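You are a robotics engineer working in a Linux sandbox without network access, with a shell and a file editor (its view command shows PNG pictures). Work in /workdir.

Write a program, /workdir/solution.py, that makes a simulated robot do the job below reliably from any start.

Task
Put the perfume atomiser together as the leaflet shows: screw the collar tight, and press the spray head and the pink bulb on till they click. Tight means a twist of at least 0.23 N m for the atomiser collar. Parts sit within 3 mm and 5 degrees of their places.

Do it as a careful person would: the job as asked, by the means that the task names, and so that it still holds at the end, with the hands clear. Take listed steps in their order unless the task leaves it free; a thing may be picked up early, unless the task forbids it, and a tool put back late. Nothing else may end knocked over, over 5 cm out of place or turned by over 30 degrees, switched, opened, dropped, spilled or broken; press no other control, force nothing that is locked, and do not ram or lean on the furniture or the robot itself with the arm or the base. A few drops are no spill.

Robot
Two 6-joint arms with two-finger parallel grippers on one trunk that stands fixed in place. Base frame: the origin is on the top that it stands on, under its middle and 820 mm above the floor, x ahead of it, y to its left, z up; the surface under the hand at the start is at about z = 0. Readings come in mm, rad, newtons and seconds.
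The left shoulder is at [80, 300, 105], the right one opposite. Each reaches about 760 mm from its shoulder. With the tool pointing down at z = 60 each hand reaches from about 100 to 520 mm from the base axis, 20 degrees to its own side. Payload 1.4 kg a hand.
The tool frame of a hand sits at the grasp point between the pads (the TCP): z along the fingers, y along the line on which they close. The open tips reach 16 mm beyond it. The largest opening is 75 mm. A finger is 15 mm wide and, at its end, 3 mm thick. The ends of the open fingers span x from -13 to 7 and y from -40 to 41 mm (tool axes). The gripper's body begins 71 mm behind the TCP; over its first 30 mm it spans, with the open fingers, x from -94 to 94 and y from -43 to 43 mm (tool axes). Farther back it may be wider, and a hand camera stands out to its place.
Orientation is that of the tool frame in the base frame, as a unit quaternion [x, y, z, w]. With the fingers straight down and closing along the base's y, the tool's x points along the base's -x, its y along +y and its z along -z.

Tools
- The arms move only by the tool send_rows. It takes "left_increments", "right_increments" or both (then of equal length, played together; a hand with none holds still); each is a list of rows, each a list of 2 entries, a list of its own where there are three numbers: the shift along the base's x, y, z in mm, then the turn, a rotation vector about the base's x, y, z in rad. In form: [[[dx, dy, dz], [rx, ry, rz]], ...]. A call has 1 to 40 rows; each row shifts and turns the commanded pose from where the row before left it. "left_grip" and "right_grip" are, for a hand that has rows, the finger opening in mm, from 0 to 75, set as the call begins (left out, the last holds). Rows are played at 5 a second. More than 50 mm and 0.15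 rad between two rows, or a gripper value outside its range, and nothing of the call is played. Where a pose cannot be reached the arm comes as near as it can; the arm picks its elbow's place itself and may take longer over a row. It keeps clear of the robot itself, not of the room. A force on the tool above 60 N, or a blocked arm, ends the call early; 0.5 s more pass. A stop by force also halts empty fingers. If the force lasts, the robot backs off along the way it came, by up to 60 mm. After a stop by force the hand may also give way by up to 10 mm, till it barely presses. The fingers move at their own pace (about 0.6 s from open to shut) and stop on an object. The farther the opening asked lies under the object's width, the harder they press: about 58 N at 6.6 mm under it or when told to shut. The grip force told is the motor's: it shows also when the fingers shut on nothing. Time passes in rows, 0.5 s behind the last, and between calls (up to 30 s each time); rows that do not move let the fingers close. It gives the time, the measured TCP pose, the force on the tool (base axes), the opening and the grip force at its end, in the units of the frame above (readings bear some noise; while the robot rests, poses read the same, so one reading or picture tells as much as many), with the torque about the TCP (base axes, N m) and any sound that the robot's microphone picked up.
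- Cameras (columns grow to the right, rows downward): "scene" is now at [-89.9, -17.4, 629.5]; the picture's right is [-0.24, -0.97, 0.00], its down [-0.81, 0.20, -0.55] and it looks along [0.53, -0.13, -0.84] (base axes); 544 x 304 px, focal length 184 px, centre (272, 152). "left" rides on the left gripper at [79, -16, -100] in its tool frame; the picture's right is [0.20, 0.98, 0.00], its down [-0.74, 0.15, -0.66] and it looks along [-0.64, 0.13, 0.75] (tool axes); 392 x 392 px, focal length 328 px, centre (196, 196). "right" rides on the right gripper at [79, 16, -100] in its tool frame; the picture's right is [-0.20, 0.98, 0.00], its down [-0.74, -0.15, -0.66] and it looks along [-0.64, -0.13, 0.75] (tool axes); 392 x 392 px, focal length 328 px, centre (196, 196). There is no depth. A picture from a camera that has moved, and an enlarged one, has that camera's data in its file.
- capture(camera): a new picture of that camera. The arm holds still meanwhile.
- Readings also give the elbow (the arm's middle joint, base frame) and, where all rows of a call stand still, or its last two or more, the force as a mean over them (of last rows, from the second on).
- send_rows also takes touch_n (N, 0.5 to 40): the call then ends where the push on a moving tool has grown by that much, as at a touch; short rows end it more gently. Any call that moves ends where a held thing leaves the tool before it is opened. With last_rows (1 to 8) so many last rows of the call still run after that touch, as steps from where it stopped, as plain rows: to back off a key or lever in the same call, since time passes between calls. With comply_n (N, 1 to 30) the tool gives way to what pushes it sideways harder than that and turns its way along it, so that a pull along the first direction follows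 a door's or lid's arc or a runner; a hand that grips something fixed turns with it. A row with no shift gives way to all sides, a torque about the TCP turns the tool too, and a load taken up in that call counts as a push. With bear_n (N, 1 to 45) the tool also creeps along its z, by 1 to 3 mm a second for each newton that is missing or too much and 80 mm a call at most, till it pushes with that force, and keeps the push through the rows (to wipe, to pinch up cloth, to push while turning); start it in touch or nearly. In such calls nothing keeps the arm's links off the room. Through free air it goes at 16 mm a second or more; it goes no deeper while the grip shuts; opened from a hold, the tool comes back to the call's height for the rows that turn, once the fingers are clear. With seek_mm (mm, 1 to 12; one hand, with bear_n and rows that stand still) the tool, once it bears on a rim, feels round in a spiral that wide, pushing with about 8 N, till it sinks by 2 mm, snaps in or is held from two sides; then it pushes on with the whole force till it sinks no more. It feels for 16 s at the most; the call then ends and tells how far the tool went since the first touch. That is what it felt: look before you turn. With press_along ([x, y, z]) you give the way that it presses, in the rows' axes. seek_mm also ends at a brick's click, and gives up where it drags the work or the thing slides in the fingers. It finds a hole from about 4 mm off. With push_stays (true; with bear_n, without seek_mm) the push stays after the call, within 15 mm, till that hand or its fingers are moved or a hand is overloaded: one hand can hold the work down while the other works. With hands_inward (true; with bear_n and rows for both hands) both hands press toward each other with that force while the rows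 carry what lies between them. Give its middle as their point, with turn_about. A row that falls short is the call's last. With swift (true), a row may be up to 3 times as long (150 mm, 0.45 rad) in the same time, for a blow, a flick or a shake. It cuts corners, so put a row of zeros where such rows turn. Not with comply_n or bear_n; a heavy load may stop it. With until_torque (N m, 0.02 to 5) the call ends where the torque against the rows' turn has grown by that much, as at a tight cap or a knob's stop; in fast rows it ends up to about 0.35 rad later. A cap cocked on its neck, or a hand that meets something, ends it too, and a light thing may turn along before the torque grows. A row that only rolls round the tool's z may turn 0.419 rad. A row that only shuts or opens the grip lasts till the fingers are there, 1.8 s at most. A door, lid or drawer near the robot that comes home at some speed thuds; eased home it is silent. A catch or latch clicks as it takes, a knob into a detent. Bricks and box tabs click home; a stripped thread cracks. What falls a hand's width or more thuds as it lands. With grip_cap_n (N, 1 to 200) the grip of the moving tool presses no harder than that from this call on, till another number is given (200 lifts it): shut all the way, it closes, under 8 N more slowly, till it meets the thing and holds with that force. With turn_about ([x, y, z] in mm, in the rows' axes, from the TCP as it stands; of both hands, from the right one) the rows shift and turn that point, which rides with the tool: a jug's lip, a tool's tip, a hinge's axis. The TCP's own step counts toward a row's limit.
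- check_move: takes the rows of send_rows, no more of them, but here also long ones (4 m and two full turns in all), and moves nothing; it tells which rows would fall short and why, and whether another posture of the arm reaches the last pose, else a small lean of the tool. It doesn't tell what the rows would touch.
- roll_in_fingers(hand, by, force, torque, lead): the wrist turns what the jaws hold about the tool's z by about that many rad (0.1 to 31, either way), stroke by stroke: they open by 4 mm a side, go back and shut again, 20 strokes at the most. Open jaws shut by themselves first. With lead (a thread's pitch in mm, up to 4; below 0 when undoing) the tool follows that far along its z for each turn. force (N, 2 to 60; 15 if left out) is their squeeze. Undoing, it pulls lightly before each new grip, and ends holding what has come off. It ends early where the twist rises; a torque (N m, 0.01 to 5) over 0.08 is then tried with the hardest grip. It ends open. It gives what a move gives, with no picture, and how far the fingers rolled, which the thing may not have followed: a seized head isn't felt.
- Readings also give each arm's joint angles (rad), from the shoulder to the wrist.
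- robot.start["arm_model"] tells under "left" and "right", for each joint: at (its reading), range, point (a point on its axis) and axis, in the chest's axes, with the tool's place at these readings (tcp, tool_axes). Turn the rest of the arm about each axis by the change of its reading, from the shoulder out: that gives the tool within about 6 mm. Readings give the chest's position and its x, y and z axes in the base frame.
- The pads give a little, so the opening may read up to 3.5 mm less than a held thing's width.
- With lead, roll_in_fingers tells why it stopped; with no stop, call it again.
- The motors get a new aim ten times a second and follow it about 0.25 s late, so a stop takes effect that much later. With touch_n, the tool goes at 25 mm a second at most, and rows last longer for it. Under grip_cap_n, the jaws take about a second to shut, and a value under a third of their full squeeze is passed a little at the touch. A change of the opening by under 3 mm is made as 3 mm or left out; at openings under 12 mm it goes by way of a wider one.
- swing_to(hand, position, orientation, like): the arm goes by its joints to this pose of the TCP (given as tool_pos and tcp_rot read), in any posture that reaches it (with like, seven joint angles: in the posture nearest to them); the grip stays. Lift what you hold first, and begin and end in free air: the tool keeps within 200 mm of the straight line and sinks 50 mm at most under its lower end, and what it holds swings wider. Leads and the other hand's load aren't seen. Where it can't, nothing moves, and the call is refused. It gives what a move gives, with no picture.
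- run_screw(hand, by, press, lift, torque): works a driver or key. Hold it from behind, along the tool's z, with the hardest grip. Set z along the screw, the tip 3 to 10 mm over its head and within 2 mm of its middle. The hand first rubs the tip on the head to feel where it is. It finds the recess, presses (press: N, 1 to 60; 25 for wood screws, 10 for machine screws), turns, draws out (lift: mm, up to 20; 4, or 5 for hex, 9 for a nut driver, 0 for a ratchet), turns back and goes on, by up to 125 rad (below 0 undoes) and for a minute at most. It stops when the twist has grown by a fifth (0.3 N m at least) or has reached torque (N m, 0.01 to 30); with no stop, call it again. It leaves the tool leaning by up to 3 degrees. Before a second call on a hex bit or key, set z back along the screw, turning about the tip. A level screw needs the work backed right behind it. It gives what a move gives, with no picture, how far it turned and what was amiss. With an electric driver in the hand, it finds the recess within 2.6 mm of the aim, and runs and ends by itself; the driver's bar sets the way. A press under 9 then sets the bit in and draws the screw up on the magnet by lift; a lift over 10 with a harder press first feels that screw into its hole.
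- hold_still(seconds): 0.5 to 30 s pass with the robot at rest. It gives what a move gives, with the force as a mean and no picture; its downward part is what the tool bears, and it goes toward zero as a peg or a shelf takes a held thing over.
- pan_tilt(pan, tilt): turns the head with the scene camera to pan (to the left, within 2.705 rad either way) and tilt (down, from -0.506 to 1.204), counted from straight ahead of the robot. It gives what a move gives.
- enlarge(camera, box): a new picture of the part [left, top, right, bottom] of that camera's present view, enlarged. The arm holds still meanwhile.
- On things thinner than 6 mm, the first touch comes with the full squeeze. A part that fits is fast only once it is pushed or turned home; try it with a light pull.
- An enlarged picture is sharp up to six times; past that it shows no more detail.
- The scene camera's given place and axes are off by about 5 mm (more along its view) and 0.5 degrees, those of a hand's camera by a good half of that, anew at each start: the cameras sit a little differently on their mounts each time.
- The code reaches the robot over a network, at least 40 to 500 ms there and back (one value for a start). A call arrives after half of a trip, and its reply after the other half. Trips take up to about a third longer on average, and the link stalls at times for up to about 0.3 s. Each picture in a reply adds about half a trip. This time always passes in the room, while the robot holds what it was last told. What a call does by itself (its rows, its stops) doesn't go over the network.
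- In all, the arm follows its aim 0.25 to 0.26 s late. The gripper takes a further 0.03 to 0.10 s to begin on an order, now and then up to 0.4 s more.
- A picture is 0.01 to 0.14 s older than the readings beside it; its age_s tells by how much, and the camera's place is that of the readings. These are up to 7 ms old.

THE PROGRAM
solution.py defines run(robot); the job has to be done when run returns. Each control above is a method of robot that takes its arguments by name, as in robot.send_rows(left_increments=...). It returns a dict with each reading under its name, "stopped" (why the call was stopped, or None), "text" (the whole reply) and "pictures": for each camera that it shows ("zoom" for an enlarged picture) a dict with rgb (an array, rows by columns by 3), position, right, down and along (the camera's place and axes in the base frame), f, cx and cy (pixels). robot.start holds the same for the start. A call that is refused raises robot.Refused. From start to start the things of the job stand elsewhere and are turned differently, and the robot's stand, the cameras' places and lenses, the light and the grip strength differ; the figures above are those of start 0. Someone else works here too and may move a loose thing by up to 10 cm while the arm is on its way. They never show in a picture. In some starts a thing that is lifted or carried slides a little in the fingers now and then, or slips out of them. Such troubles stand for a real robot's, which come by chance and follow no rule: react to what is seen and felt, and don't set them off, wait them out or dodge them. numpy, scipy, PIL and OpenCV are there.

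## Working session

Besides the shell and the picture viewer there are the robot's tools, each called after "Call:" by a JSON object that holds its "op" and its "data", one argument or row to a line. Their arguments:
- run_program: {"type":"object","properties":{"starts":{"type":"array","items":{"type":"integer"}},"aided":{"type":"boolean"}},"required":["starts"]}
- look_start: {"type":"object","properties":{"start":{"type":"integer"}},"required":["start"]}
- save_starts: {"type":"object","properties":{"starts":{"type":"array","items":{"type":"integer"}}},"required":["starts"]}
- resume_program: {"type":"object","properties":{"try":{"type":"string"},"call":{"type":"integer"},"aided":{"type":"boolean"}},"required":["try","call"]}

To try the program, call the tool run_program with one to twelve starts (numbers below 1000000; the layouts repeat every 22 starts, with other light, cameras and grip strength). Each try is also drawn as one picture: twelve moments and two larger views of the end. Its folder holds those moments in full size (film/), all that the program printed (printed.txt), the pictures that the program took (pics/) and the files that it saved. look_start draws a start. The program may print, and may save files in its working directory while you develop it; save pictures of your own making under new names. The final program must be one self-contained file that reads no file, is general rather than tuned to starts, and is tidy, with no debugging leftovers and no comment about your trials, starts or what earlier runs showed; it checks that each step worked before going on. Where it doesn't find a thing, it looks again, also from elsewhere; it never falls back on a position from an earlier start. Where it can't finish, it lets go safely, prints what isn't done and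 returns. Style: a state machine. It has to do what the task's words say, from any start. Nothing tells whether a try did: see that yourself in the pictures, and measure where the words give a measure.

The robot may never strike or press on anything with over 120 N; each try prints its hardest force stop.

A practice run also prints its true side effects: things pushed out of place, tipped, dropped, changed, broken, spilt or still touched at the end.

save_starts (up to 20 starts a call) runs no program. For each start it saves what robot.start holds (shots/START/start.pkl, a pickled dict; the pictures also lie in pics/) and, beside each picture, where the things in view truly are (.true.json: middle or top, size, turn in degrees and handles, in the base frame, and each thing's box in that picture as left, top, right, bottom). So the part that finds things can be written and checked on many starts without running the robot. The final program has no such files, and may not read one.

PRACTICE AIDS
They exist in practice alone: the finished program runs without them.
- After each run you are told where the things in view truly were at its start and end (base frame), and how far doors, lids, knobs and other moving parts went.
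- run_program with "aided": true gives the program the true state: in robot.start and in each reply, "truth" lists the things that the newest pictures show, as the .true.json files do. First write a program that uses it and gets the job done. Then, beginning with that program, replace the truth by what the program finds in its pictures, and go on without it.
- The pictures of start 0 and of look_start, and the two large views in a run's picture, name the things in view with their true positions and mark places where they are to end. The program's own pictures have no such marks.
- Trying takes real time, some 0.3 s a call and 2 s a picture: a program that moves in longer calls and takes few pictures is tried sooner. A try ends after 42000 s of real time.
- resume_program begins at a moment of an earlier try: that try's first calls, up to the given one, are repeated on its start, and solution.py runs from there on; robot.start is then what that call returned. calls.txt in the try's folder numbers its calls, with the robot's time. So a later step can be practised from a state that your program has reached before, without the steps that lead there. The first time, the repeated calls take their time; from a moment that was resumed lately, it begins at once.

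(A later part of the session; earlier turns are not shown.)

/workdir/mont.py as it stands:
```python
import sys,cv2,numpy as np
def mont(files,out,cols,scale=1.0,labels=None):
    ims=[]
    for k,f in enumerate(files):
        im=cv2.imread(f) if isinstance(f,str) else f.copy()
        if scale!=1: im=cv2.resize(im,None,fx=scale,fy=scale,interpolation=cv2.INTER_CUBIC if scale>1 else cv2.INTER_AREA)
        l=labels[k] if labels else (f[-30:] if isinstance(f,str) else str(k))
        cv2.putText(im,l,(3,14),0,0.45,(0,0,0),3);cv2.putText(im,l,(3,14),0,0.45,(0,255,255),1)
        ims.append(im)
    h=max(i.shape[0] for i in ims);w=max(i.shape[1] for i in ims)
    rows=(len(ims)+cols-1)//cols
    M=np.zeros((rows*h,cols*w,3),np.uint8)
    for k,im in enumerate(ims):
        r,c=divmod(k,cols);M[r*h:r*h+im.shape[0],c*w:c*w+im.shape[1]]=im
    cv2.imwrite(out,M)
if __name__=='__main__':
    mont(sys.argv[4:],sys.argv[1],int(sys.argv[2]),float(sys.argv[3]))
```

View /workdir/v/a.png

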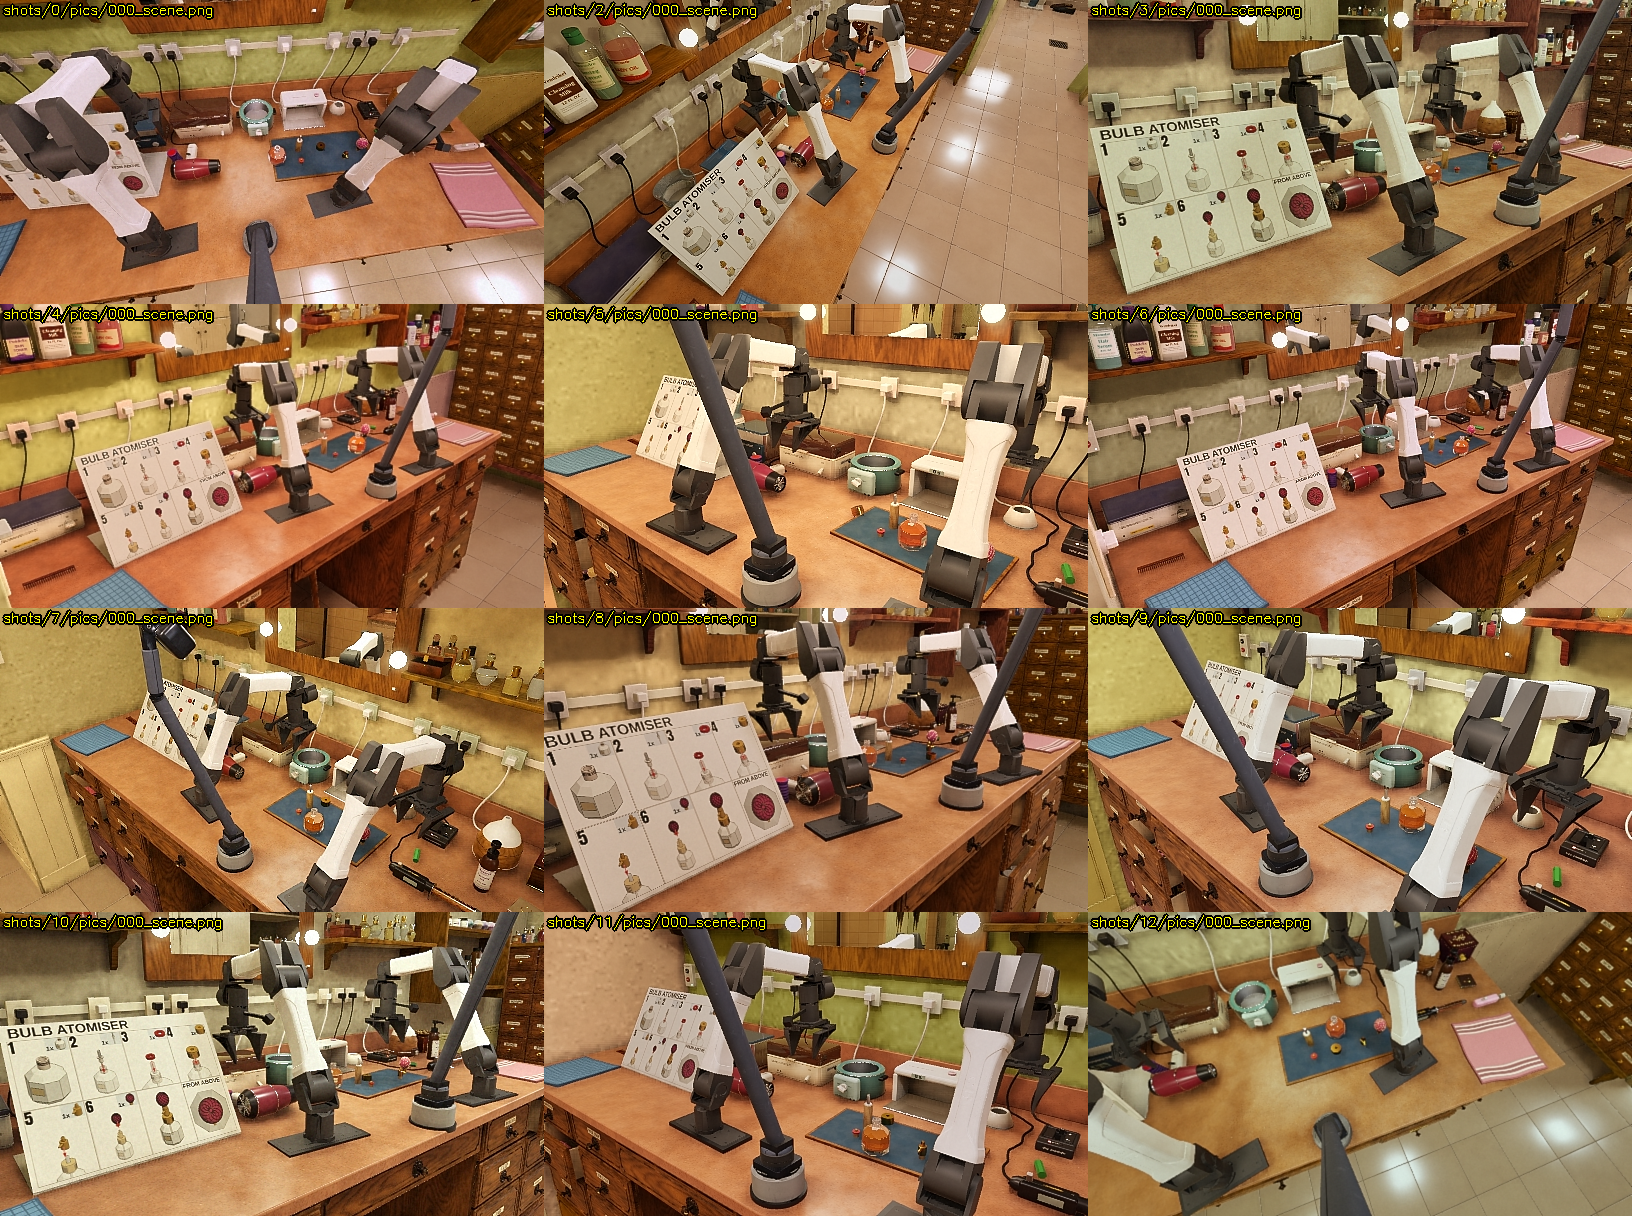

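```bash
cd /workdir; cat > solution.py <<'E'
import numpy as np
def run(robot):
    print(robot.start.get('truth'))
    for box in ([0,110,250,290],[0,130,90,215],[80,125,170,205],[150,115,240,195],[0,200,110,290],[90,190,180,275],[150,180,240,260],[330,130,430,200]):
        r=robot.enlarge(camera='scene',box=box)
        print(r['text'], r['pictures']['zoom']['rgb'].shape)
    print(dir(robot))
E
```

```text
(no output)
```

Call:
{"op": "run_program", "data": {
  "starts": [10],
  "aided": true
}}

```text
start 10: the program ran to its end; ended at 1 s after 8 calls; force stops 0; side effects: none; picture: runs/004_start10/film.png
truly, at the start (base frame, mm): cut glass flacon middle [361.0, 15.0, 40.0], turned -122.0 degrees; atomiser collar middle [360.0, -129.0, 12.0], turned -165.0 degrees; spray head middle [310.0, -238.0, 27.0], turned -81.0 degrees; atomiser bulb middle [351.0, -296.0, 38.0], turned -81.0 degrees; roller heater lid middle [496.0, 321.0, 97.0], turned to -0.0 degrees (shut 0.0, open 95.0); roller heater switch middle [436.0, 237.0, 23.0], turned to -0.0 degrees (shut 0.0, open 50.0); roller heater middle [497.0, 321.0, 30.0], turned -83.0 degrees; hair dryer middle [307.0, 311.0, 31.0], turned -83.0 degrees; hot roller middle [319.0, 404.0, 25.0], turned 97.0 degrees; rechargeable cell middle [449.0, -438.0, 4.0], turned -63.0 degrees; atomiser parts board middle [334.0, -157.0, 28.0], turned -81.0 degrees; curling wand cord middle [597.0, -334.0, 44.0]; hair dryer cord middle [525.0, 472.0, 51.0]; toothbrush charger middle [601.0, -286.0, 12.0], turned -83.0 degrees; curling wand middle [362.0, -549.0, 13.0], turned -83.0 degrees; wax warmer middle [516.0, 96.0, 33.0], turned -83.0 degrees
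truly, at the end (base frame, mm): cut glass flacon middle [361.0, 15.0, 40.0], turned -122.0 degrees; dip tube middle [344.0, -74.0, 46.0], turned -81.0 degrees; sealing ring middle [293.0, -82.0, 14.0], turned -81.0 degrees; atomiser collar middle [360.0, -129.0, 12.0], turned -165.0 degrees; spray head middle [310.0, -238.0, 27.0], turned -81.0 degrees; atomiser bulb middle [351.0, -296.0, 38.0], turned -81.0 degrees; roller heater lid middle [496.0, 321.0, 97.0], turned to -0.0 degrees (shut 0.0, open 95.0); roller heater switch middle [436.0, 237.0, 23.0], turned to -0.0 degrees (shut 0.0, open 50.0); roller heater middle [497.0, 321.0, 30.0], turned -83.0 degrees; hair dryer middle [307.0, 311.0, 31.0], turned -83.0 degrees; hot roller middle [319.0, 404.0, 25.0], turned 97.0 degrees; curling wand switch middle [345.0, -450.0, 40.0], turned to -0.0 degrees (shut 0.0, open 50.0); rechargeable cell middle [449.0, -438.0, 4.0], turned -63.0 degrees; atomiser parts board middle [334.0, -157.0, 28.0], turned -81.0 degrees; curling wand cord middle [597.0, -334.0, 44.0]; hair dryer cord middle [525.0, 472.0, 51.0]
truly, parts that move: roller heater lid turns from 0 (shut) to 95 (open) degrees: -0 at the start, -0 to -0 on the way, -0 at the end; roller heater switch turns from 0 (shut) to 50 (open) degrees: -0 at the start, -0 to -0 on the way, -0 at the end; curling wand switch turns from 0 (shut) to 50 (open) degrees: -0 at the start, -0 to -0 on the way, -0 at the end
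': -0.0, 'shut_open': [0.0, 50.0]}, {'name': 'roller heater', 'centre': [497.0, 321.0, 30.0], 'size': [230.0, 120.0, 70.0], 'yaw': -83.0, 'tilt': 0, 'foot_top_z': [-5.0, 65.0]}, {'name': 'hair dryer', 'centre': [307.0, 311.0, 31.0], 'size': [160.0, 163.0, 76.0], 'yaw': -83.0, 'tilt': 3, 'foot_top_z': [-11.0, 73.0]}, {'name': 'hot roller', 'centre': [319.0, 404.0, 25.0], 'size': [36.0, 36.0, 60.0], 'yaw': 97.0, 'tilt': 0, 'foot_top_z': [-5.0, 55.0]}, {'name': 'rechargeable cell', 'centre': [449.0, -438.0, 4.0], 'size': [17.0, 50.0, 17.0], 'yaw': -63.0, 'tilt': 9, 'foot_top_z': [-6.0, 13.0]}, {'name': 'atomiser parts board', 'centre': [334.0, -157.0, 28.0], 'size': [360.0, 180.0, 66.0], 'yaw': -81.0, 'tilt': 0, 'foot_top_z': [-5.0, 61.0]}, {'name': 'curling wand cord', 'centre': [597.0, -334.0, 44.0], 'corners': [[345.0, -417.0, 9.0], [345.0, -417.0, 9.0], [709.0, -313.0, 222.0], [705.0, -264.0, 41.0]], 'top_z': 235.0}, {'name': 'hair dryer cord', 'centre': [525.0, 472.0, 51.0], 'corners': [[399.0, 439.0, -2.0], [391.0, 352.0, 2.0], [606.0, 481.0, 222.0], [603.0, 529.0, 41.0]], 'top_z': 235.0}, {'name': 'toothbrush charger', 'centre': [601.0, -286.0, 12.0], 'size': [73.0, 73.0, 34.0], 'yaw': -83.0, 'tilt': 0, 'foot_top_z': [-5.0, 29.0]}, {'name': 'curling wand', 'centre': [362.0, -549.0, 13.0], 'size': [260.0, 52.0, 37.0], 'yaw': -83.0, 'tilt': 0, 'foot_top_z': [-5.0, 32.0]}, {'name': 'wax warmer', 'centre': [516.0, 96.0, 33.0], 'size': [172.0, 158.0, 75.0], 'yaw': -83.0, 'tilt': 0, 'foot_top_z': [-5.0, 70.0]}]
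1.69 times; it has an f, cx and cy of its own (304, 544, 3)
3.58 times; it has an f, cx and cy of its own (304, 544, 3)
3.80 times; it has an f, cx and cy of its own (304, 544, 3)
3.80 times; it has an f, cx and cy of its own (304, 544, 3)
3.38 times; it has an f, cx and cy of its own (304, 544, 3)
3.58 times; it has an f, cx and cy of its own (304, 544, 3)
3.80 times; it has an f, cx and cy of its own (304, 544, 3)
4.34 times; it has an f, cx and cy of its own (304, 544, 3)
['Refused', '__class__', '__copy__', '__deepcopy__', '__delattr__', '__dict__', '__dir__', '__doc__', '__eq__', '__firstlineno__', '__format__', '__ge__', '__getattr__', '__getattribute__', '__getstate__', '__gt__', '__hash__', '__init__', '__init_subclass__', '__le__', '__lt__', '__module__', '__ne__', '__new__', '__reduce__', '__reduce_ex__', '__repr__', '__setattr__', '__sizeof__', '__static_attributes__', '__str__', '__subclasshook__', '__weakref__', '_answer', '_n', 'start']
```

```bash
cd /workdir; ls -R runs/004_start10; cat runs/004_start10/calls.txt; python3 mont.py v/a.png 3 1 runs/004_start10/pics/*zoom*.png
```

```text
runs/004_start10:
calls.txt
film
film.png
pics
printed.txt
solution.py

runs/004_start10/film:
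00_0s.png
01_0s.png
02_0s.png
03_0s.png
04_0s.png
05_0s.png
06_1s.png
07_1s.png
08_1s.png
09_1s.png
10_1s.png
11_1s.png

runs/004_start10/pics:
000_left.json
000_left.png
000_right.json
000_right.png
000_scene.json
000_scene.png
001_zoom.json
001_zoom.png
002_zoom.json
002_zoom.png
003_zoom.json
003_zoom.png
004_zoom.json
004_zoom.png
005_zoom.json
005_zoom.png
006_zoom.json
006_zoom.png
007_zoom.json
007_zoom.png
008_zoom.json
008_zoom.png
1 0.0 s enlarge
2 0.1 s enlarge
3 0.2 s enlarge
4 0.3 s enlarge
5 0.3 s enlarge
6 0.4 s enlarge
7 0.5 s enlarge
8 0.6 s enlarge
```

View /workdir/v/a.png

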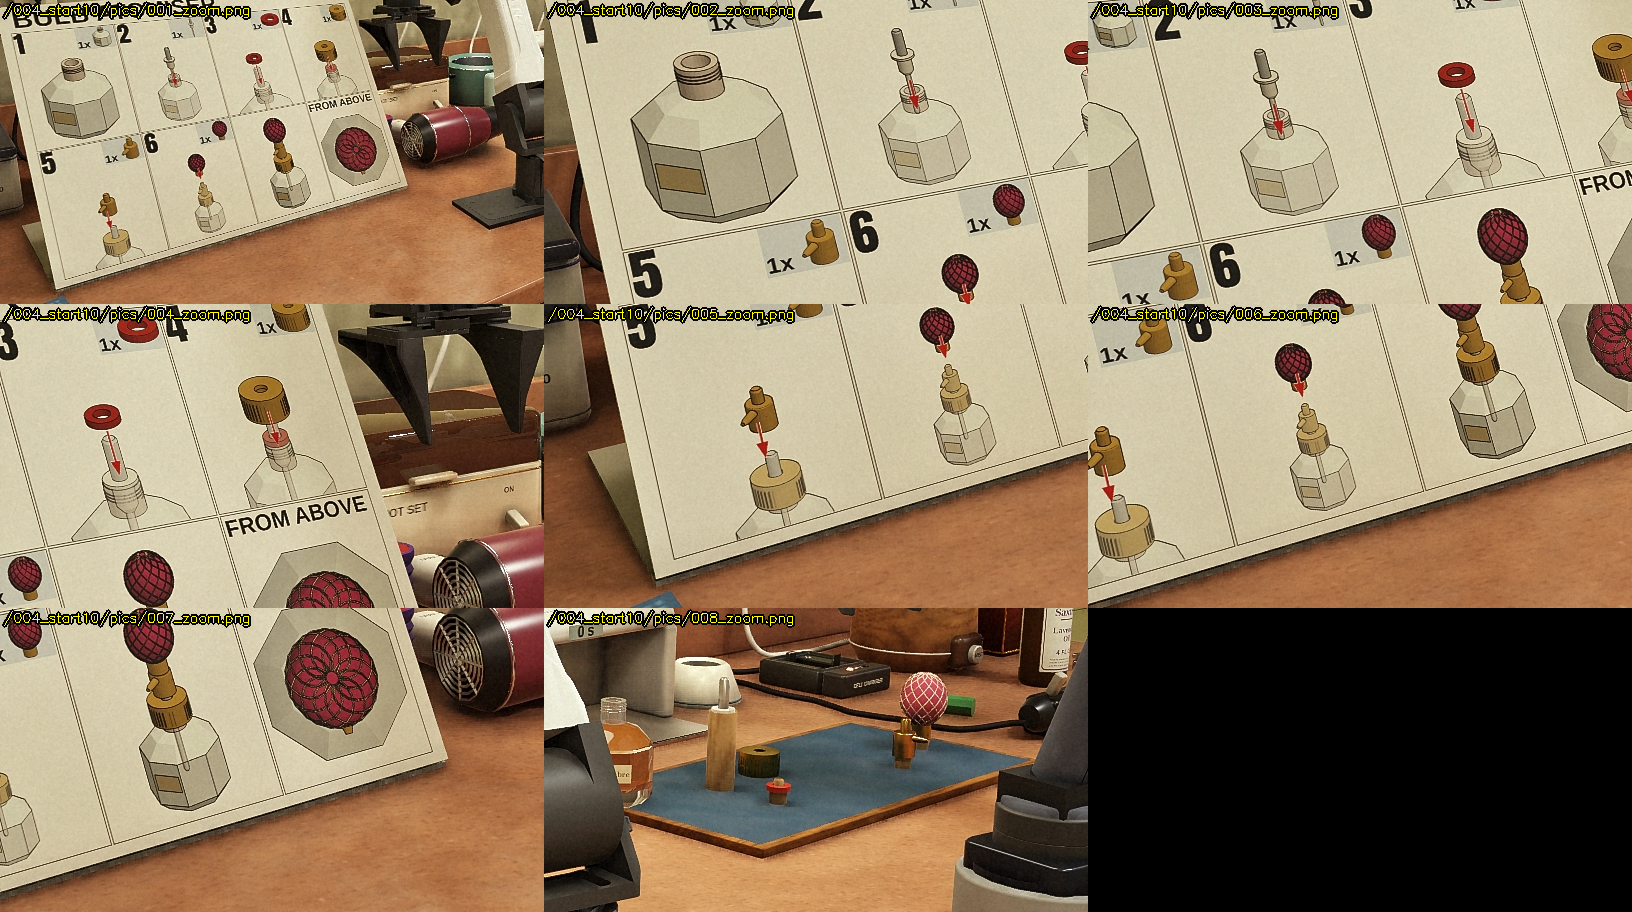

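View /workdir/runs/004_start10/film.png

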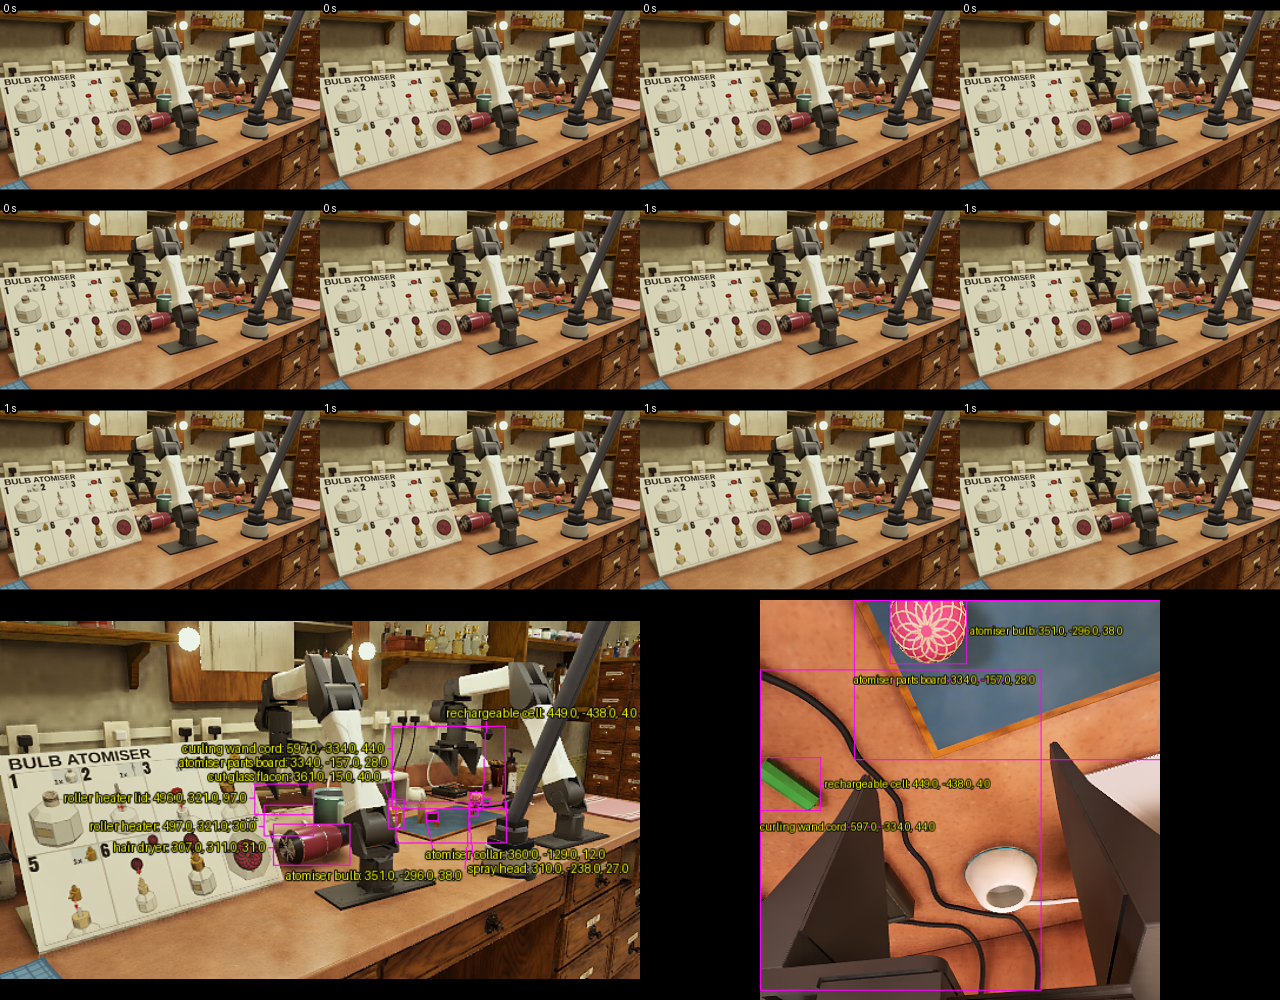

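```bash
cd /workdir; python3 - <<'E'
import json,glob
for i in range(22):
    T={}
    for j in (i,i+22):
      for f in glob.glob(f'shots/{j}/pics/*.true.json'):
        for t in json.load(open(f))['things']:
            T.setdefault(t['name'],t)
    print(i,[ (n,[int(x) for x in t['centre']],t.get('foot_top_z',[0,t.get('top_z')])[1]) for n,t in T.items() if not any(k in n for k in('atomiser','flacon','spray','switch','button','cord','lid')) and abs(t['centre'][1])<500])
E
```

```text
0 [('hot roller', [361, 256, 30], 60.0), ('ultrasonic cleaner', [518, 379, 47], 95.0), ('hair dryer', [327, 169, 35], 77.0), ('roller heater', [513, 133, 35], 70.0), ('dip tube', [288, -220, 56], 100.0)]
1 [('hot roller', [372, 348, 22], 52.0), ('hair dryer', [348, 258, 28], 70.0), ('roller heater', [538, 244, 27], 62.0), ('nail lamp', [541, -191, 45], 97.0), ('toothbrush charger', [567, -371, 9], 26.0)]
2 [('roller heater', [459, 280, 29], 64.0), ('hot roller', [279, 356, 24], 54.0), ('hair dryer', [270, 263, 30], 72.0), ('toothbrush charger', [588, -322, 11], 28.0), ('rechargeable cell', [443, -480, 2], 12.0), ('roller heater plug', [579, 366, 254], 265.0), ('nail lamp', [533, -149, 46], 99.0)]
3 [('hot roller', [391, 323, 29], 59.0), ('hair dryer', [361, 235, 35], 77.0), ('nail lamp', [520, -226, 51], 104.0), ('roller heater', [549, 208, 34], 69.0), ('toothbrush charger', [533, -408, 16], 33.0)]
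4 [('roller heater', [477, 363, 34], 69.0), ('rechargeable cell', [476, -397, 7], 17.0), ('hair dryer', [288, 342, 34], 76.0), ('hot roller', [295, 435, 29], 59.0), ('wax warmer', [510, 140, 36], 74.0), ('sprung minus contact', [600, -383, 23], None), ('wax heat dial', [423, 123, 39], None)]
5 [('dip tube', [335, -83, 42], 81.0), ('hair dryer', [378, 327, 27], 69.0), ('hot roller', [409, 415, 21], 51.0), ('toothbrush charger', [540, -318, 8], 25.0), ('rechargeable cell', [360, -435, -1], 9.0), ('roller heater', [565, 297, 26], 61.0), ('sprung minus contact', [483, -454, 15], None), ('battery charger', [496, -455, 5], 19.0), ('nail lamp', [529, -137, 43], 96.0), ('wax heat dial', [449, 81, 31], None)]
6 [('rechargeable cell', [449, -294, -1], 9.0), ('wax heat dial', [380, 224, 31], None), ('curling wand', [373, -413, 9], 28.0), ('wax warmer', [466, 244, 28], 66.0), ('sprung minus contact', [573, -275, 15], None), ('lavender oil bottle', [504, -470, 57], 124.0), ('roller heater', [425, 465, 26], 61.0), ('battery charger', [585, -273, 5], 19.0), ('wax warmer plug', [591, 334, 251], 262.0)]
7 [('dip tube', [339, 59, 47], 90.0), ('wax heat dial', [395, 210, 32], None), ('wax warmer', [482, 226, 30], 67.0), ('rechargeable cell', [442, -311, 0], 10.0), ('curling wand', [360, -426, 10], 29.0), ('roller heater', [450, 449, 27], 62.0), ('sprung minus contact', [566, -298, 16], None), ('battery charger', [578, -295, 6], 20.0), ('lavender oil bottle pump', [482, -491, 149], None)]
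8 [('roller heater', [441, 318, 27], 62.0), ('hot roller', [255, 379, 22], 52.0), ('hair dryer', [254, 286, 28], 70.0), ('rechargeable cell', [485, -440, 0], 10.0), ('roller heater plug', [553, 414, 252], 263.0), ('wax warmer', [487, 98, 29], 67.0), ('dip tube', [360, -83, 47], 90.0)]
9 [('dip tube', [289, 28, 53], 96.0), ('sealing ring', [233, 19, 18], 20.0), ('rechargeable cell', [431, -337, 6], 16.0), ('wax heat dial', [396, 185, 38], None), ('wax warmer', [483, 199, 35], 73.0), ('curling wand', [347, -450, 16], 35.0), ('roller heater', [457, 423, 33], 68.0), ('sprung minus contact', [555, -326, 22], None), ('battery charger', [568, -324, 12], 26.0)]
10 [('roller heater', [497, 321, 30], 65.0), ('hair dryer', [307, 311, 31], 73.0), ('hot roller', [319, 404, 25], 55.0), ('rechargeable cell', [449, -438, 4], 13.0), ('toothbrush charger', [601, -286, 12], 29.0), ('wax warmer', [516, 96, 33], 70.0)]
11 [('dip tube', [311, 4, 44], 85.0), ('rechargeable cell', [382, -367, -1], 8.0), ('wax heat dial', [412, 155, 30], None), ('roller heater', [502, 383, 25], 60.0), ('sprung minus contact', [507, -372, 14], None), ('hair dryer', [312, 392, 26], 68.0), ('battery charger', [520, -371, 4], 18.0), ('wax warmer', [500, 158, 28], 65.0), ('toothbrush charger', [547, -230, 7], 24.0), ('curling wand', [285, -469, 9], 27.0)]
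12 [('dip tube', [301, -76, 48], 91.0), ('hair dryer', [416, 298, 27], 69.0), ('hot roller', [459, 381, 22], 52.0), ('toothbrush charger', [494, -362, 9], 26.0), ('nail lamp', [507, -181, 44], 97.0), ('roller heater', [598, 244, 27], 62.0), ('rechargeable cell', [300, -455, 0], 10.0), ('battery charger', [433, -493, 6], 20.0)]
13 [('dip tube', [319, -18, 45], 87.0), ('hair dryer', [334, 360, 26], 68.0), ('rechargeable cell', [379, -401, -1], 9.0), ('roller heater', [524, 345, 25], 60.0), ('hot roller', [359, 450, 20], 50.0), ('toothbrush charger', [548, -270, 7], 24.0), ('wax heat dial', [426, 120, 30], None), ('battery charger', [516, -410, 4], 18.0), ('wax warmer', [514, 120, 28], 65.0)]
14 [('roller heater', [478, 362, 27], 62.0), ('rechargeable cell', [467, -398, 1], 11.0), ('hair dryer', [288, 343, 28], 70.0), ('wax heat dial', [421, 123, 32], None), ('wax warmer', [508, 138, 30], 67.0), ('sprung minus contact', [591, -385, 16], None), ('hot roller', [297, 436, 22], 52.0)]
15 [('hair dryer', [354, 367, 27], 69.0), ('rechargeable cell', [390, -395, 0], 9.0), ('roller heater', [543, 350, 26], 61.0), ('toothbrush charger', [561, -266, 8], 25.0), ('battery charger', [527, -405, 5], 19.0), ('curling wand', [289, -492, 9], 28.0), ('wax warmer', [531, 125, 29], 66.0), ('hot roller', [379, 457, 21], 51.0)]
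16 [('nail lamp', [472, -345, 46], 98.0), ('wax heat dial', [414, -121, 33], None), ('wax warmer', [501, -137, 31], 68.0), ('toothbrush charger plug', [579, -497, 253], 264.0), ('hot roller', [408, 216, 23], 53.0), ('hair dryer', [368, 131, 29], 71.0), ('wax warmer plug', [652, -104, 253], 264.0)]
17 [('hot roller', [361, 308, 25], 55.0), ('hair dryer', [331, 219, 31], 73.0), ('nail lamp', [496, -241, 48], 100.0), ('roller heater', [520, 194, 30], 65.0), ('ultrasonic cleaner', [510, 440, 43], 90.0), ('toothbrush charger', [511, -422, 12], 29.0)]
18 [('roller heater', [469, 274, 30], 65.0), ('hair dryer', [280, 260, 30], 72.0), ('toothbrush charger', [588, -330, 12], 29.0), ('nail lamp', [536, -156, 47], 100.0), ('roller heater plug', [590, 358, 255], 266.0)]
19 [('rechargeable cell', [420, -323, 7], 17.0), ('wax heat dial', [391, 200, 39], None), ('wax warmer', [478, 212, 36], 74.0), ('curling wand', [335, -435, 17], 36.0), ('sprung minus contact', [544, -314, 23], None), ('roller heater', [455, 436, 34], 69.0), ('battery charger', [557, -312, 13], 27.0)]
20 [('hot roller', [372, 362, 24], 54.0), ('hair dryer', [348, 272, 30], 71.0), ('roller heater', [538, 258, 29], 64.0), ('toothbrush charger', [568, -357, 11], 28.0), ('nail lamp', [541, -177, 46], 99.0)]
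21 [('hair dryer', [381, 340, 30], 72.0), ('toothbrush charger', [498, -315, 12], 29.0), ('hot roller', [419, 425, 25], 55.0), ('sprung minus contact', [432, -447, 19], None), ('rechargeable cell', [311, -419, 3], 13.0), ('roller heater', [566, 297, 30], 65.0), ('battery charger', [445, -449, 9], 23.0), ('nail lamp', [500, -133, 47], 100.0)]
```

```bash
cd /workdir; cat > lib0.py <<'E'
import numpy as np, pickle
from scipy.spatial.transform import Rotation as Rot
DOWN=np.array([[-1,0,0],[0,1,0],[0,0,-1.]])
def Rz(a): return Rot.from_rotvec([0,0,a]).as_matrix()
def Rv(v): return Rot.from_rotvec(v).as_matrix()
class B:
    def __init__(s,robot):
        s.r=robot; s.last=robot.start; s.log=[]
        s.cmd={h:s.pose(h) for h in('left','right')}
    def pose(s,h): return np.array(s.last[h+'_tool_pos'],float),Rot.from_quat(s.last[h+'_tcp_rot']).as_matrix()
    def call(s,name,**k):
        r=getattr(s.r,name)(**k)
        if 'left_tool_pos' in r: s.last=r
        s.log.append((name,k,r)); return r
    def move(s,h,p,R=None,step=35,rstep=0.12,**k):
        p0,R0=s.cmd[h]; p=np.array(p,float)
        if R is None:R=R0
        rv=Rot.from_matrix(R@R0.T).as_rotvec()
        n=int(max(1,np.ceil(np.linalg.norm(p-p0)/step),np.ceil(np.linalg.norm(rv)/rstep)))
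        rows=[[list((p-p0)/n),list(rv/n)]]*n
        r=s.call('send_rows',**{h+'_increments':rows},**k)
        s.cmd[h]=(p,R)
        q,Q=s.pose(h)
        print(h,'t',r['t'],'cmd',p.round(1),'err',(q-p).round(1),np.degrees(Rot.from_matrix(Q@R.T).as_rotvec()).round(1),'F',r[h+'_ft_force'],r['stopped'],list(r.get('pictures',{})))
        return r
    def save(s): pickle.dump(s.log,open('log.pkl','wb'))
E
cat lib0.py > solution.py; cat >> solution.py <<'E'
def run(robot):
    b=B(robot)
    b.call('enlarge',camera='scene',box=[190,20,300,140])
    r=b.move('left',[380,250,220],Rz(-np.pi/2)@DOWN)
    print(r['text'])
    b.call('enlarge',camera='scene',box=[200,0,310,120])
    b.move('right',[330,-150,220],Rz(np.pi/2)@DOWN)
    b.call('capture',camera='right')
    b.move('right',[330,-150,260],DOWN)
    b.call('capture',camera='right')
    b.move('right',[344,-74,130],DOWN)
    r=b.call('capture',camera='right')
    print(r['text'],r.keys())
    b.call('enlarge',camera='right',box=[100,60,290,250])
    b.move('right',[310,-238,130],DOWN)
    b.move('right',[310,-238,85],DOWN)
    b.call('capture',camera='right')
    b.call('enlarge',camera='right',box=[100,60,290,250])
    b.move('right',[310,-238,150],DOWN)
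    b.move('right',[360,15,150],DOWN)
    b.move('right',[360,15,110],DOWN,right_grip=0)
    b.call('capture',camera='right')
    b.call('enlarge',camera='right',box=[100,60,290,250])
    b.call('enlarge',camera='scene',box=[260,20,420,190])
    b.save()
E
```

```text
(no output)
```

Call:
{"op": "run_program", "data": {
  "starts": [10],
  "aided": true
}}

```text
start 10: the program ran to its end; ended at 14 s after 20 calls; force stops 0; side effects: none; picture: runs/005_start10/film.png
truly, at the start (base frame, mm): cut glass flacon middle [361.0, 15.0, 40.0], turned -122.0 degrees; atomiser collar middle [360.0, -129.0, 12.0], turned -165.0 degrees; spray head middle [310.0, -238.0, 27.0], turned -81.0 degrees; atomiser bulb middle [351.0, -296.0, 38.0], turned -81.0 degrees; roller heater lid middle [496.0, 321.0, 97.0], turned to -0.0 degrees (shut 0.0, open 95.0); roller heater switch middle [436.0, 237.0, 23.0], turned to -0.0 degrees (shut 0.0, open 50.0); roller heater middle [497.0, 321.0, 30.0], turned -83.0 degrees; hair dryer middle [307.0, 311.0, 31.0], turned -83.0 degrees; hot roller middle [319.0, 404.0, 25.0], turned 97.0 degrees; rechargeable cell middle [449.0, -438.0, 4.0], turned -63.0 degrees; atomiser parts board middle [334.0, -157.0, 28.0], turned -81.0 degrees; curling wand cord middle [597.0, -334.0, 44.0]; hair dryer cord middle [525.0, 472.0, 51.0]; toothbrush charger middle [601.0, -286.0, 12.0], turned -83.0 degrees; curling wand middle [362.0, -549.0, 13.0], turned -83.0 degrees; wax warmer middle [516.0, 96.0, 33.0], turned -83.0 degrees
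truly, at the end (base frame, mm): cut glass flacon middle [361.0, 15.0, 40.0], turned -122.0 degrees; dip tube middle [344.0, -74.0, 46.0], turned -81.0 degrees; sealing ring middle [293.0, -82.0, 14.0], turned -81.0 degrees; atomiser collar middle [355.0, -144.0, 12.0], turned -164.0 degrees; spray head middle [310.0, -238.0, 27.0], turned -81.0 degrees; atomiser bulb middle [351.0, -297.0, 38.0], turned -86.0 degrees; atomiser parts board middle [334.0, -157.0, 28.0], turned -81.0 degrees; roller heater lid middle [496.0, 321.0, 97.0], turned to -0.0 degrees (shut 0.0, open 95.0); roller heater switch middle [436.0, 237.0, 23.0], turned to -0.0 degrees (shut 0.0, open 50.0); roller heater middle [497.0, 321.0, 30.0], turned -83.0 degrees; hair dryer middle [307.0, 311.0, 31.0], turned -83.0 degrees; nail lamp middle [553.0, -111.0, 48.0], turned -83.0 degrees; hot roller middle [319.0, 404.0, 25.0], turned 97.0 degrees; wax warmer middle [516.0, 96.0, 33.0], turned -83.0 degrees; hair dryer cord middle [525.0, 472.0, 51.0]; wax warmer cord middle [634.0, 183.0, 79.0]
truly, parts that move: roller heater lid turns from 0 (shut) to 95 (open) degrees: -0 at the start, -0 to -0 on the way, -0 at the end; roller heater switch turns from 0 (shut) to 50 (open) degrees: -0 at the start, -0 to -0 on the way, -0 at the end; nail lamp button slides from 0 (shut) to 3 (open) mm: -0 at the start, -0 to -0 on the way, -0 at the end
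left t 2.0 cmd [380. 250. 220.] err [ 21.9  21.8 -67.8] [-1.8 -1.2 49.5] F [-0.6, 0.8, -2.8] None []
t: 2.0
left_tool_pos: [401.9, 271.8, 152.2]
left_tcp_rot: [0.346, 0.938, -0.004, 0.018]
left_ft_force: [-0.6, 0.8, -2.8]
left_wrist_torque: [-0.03, -0.22, 0.04]
left_opening: 75.0
left_grip_force: 0.1
left_joint angles: [0.143, 0.401, 0.0, 1.225, 1.48, 1.555, -0.562]
left_elbow: [182.0, 282.0, 347.9]
left hand out of reach, approached as far as the arm can: row 7 (row 7: joint 4 at its end (1 is at the shoulder); short by 5.0 mm and 0.052 rad)
right_tool_pos: [398.3, -293.7, 121.8]
right_tcp_rot: [0.002, 1.0, 0.007, -0.01]
right_ft_force: [-1.1, 0.0, 0.3]
right_wrist_torque: [0.0, 0.01, 0.02]
right_opening: 75.0
right_grip_force: 0.1
right_joint angles: [0.01, 0.452, 0.0, 1.285, 1.422, 1.557, 0.014]
right_elbow: [194.8, -299.0, 342.1]
left joints allow a turn about the tool's z of: [1.396, -0.349]
chest position: [-0.2, -0.1, 105.0]
chest axes: [[1.0, 0.0, 0.0], [0.0, 1.0, 0.0], [0.0, 0.0, 1.0]]
right t 4.0 cmd [ 330. -150.  220.] err [ 39.6 -81.5 -65.4] [ -0.2   1.5 -52.5] F [3.7, 1.0, -0.4] None []
right t 5.1 cmd [ 330. -150.  260.] err [  37.8  -81.  -105.2] [ 0.9  1.3 33. ] F [0.9, 0.1, -2.0] None []
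right t 6.7 cmd [344. -74. 130.] err [ 34.4 -84.4 -87.4] [ 0.9  0.1 32.8] F [0.3, 0.8, 2.0] None []
taken dict_keys(['stopped', 'text', 'taken', 'truth', 'pictures'])
right t 8.4 cmd [ 310. -238.  130.] err [  35.5  -78.1 -100.1] [ 1.3  1.4 30.5] F [4.4, -0.3, -0.2] None []
right t 9.4 cmd [ 310. -238.   85.] err [ 35.2 -79.9 -70.5] [ 1.   0.5 31.6] F [3.3, 0.1, 20.4] None []
right t 10.5 cmd [ 310. -238.  150.] err [  41.9  -79.8 -105.6] [ 0.8 -0.3 31.6] F [-0.2, 1.6, -1.0] None []
right t 12.6 cmd [360.  15. 150.] err [ 39.4 -80.8 -94.4] [ 1.6 -1.7 33.2] F [-4.9, -2.0, -1.1] None []
right t 13.6 cmd [360.  15. 110.] err [ 34.8 -82.4 -87.2] [ 1.2  0.1 32.4] F [1.2, 0.5, 1.0] None []
```

```bash
cd /workdir; ls runs/005_start10 runs/005_start10/pics | head -50; python3 mont.py v/a.png 3 1 $(ls runs/005_start10/pics/*.png | grep -v 000_)
```

```text
runs/005_start10:
calls.txt
film
film.png
log.pkl
pics
printed.txt
solution.py

runs/005_start10/pics:
000_left.json
000_left.png
000_right.json
000_right.png
000_scene.json
000_scene.png
001_zoom.json
001_zoom.png
003_zoom.json
003_zoom.png
005_right.json
005_right.png
008_right.json
008_right.png
010_right.json
010_right.png
011_zoom.json
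011_zoom.png
014_right.json
014_right.png
015_zoom.json
015_zoom.png
020_right.json
020_right.png
021_zoom.json
021_zoom.png
022_zoom.json
022_zoom.png
```

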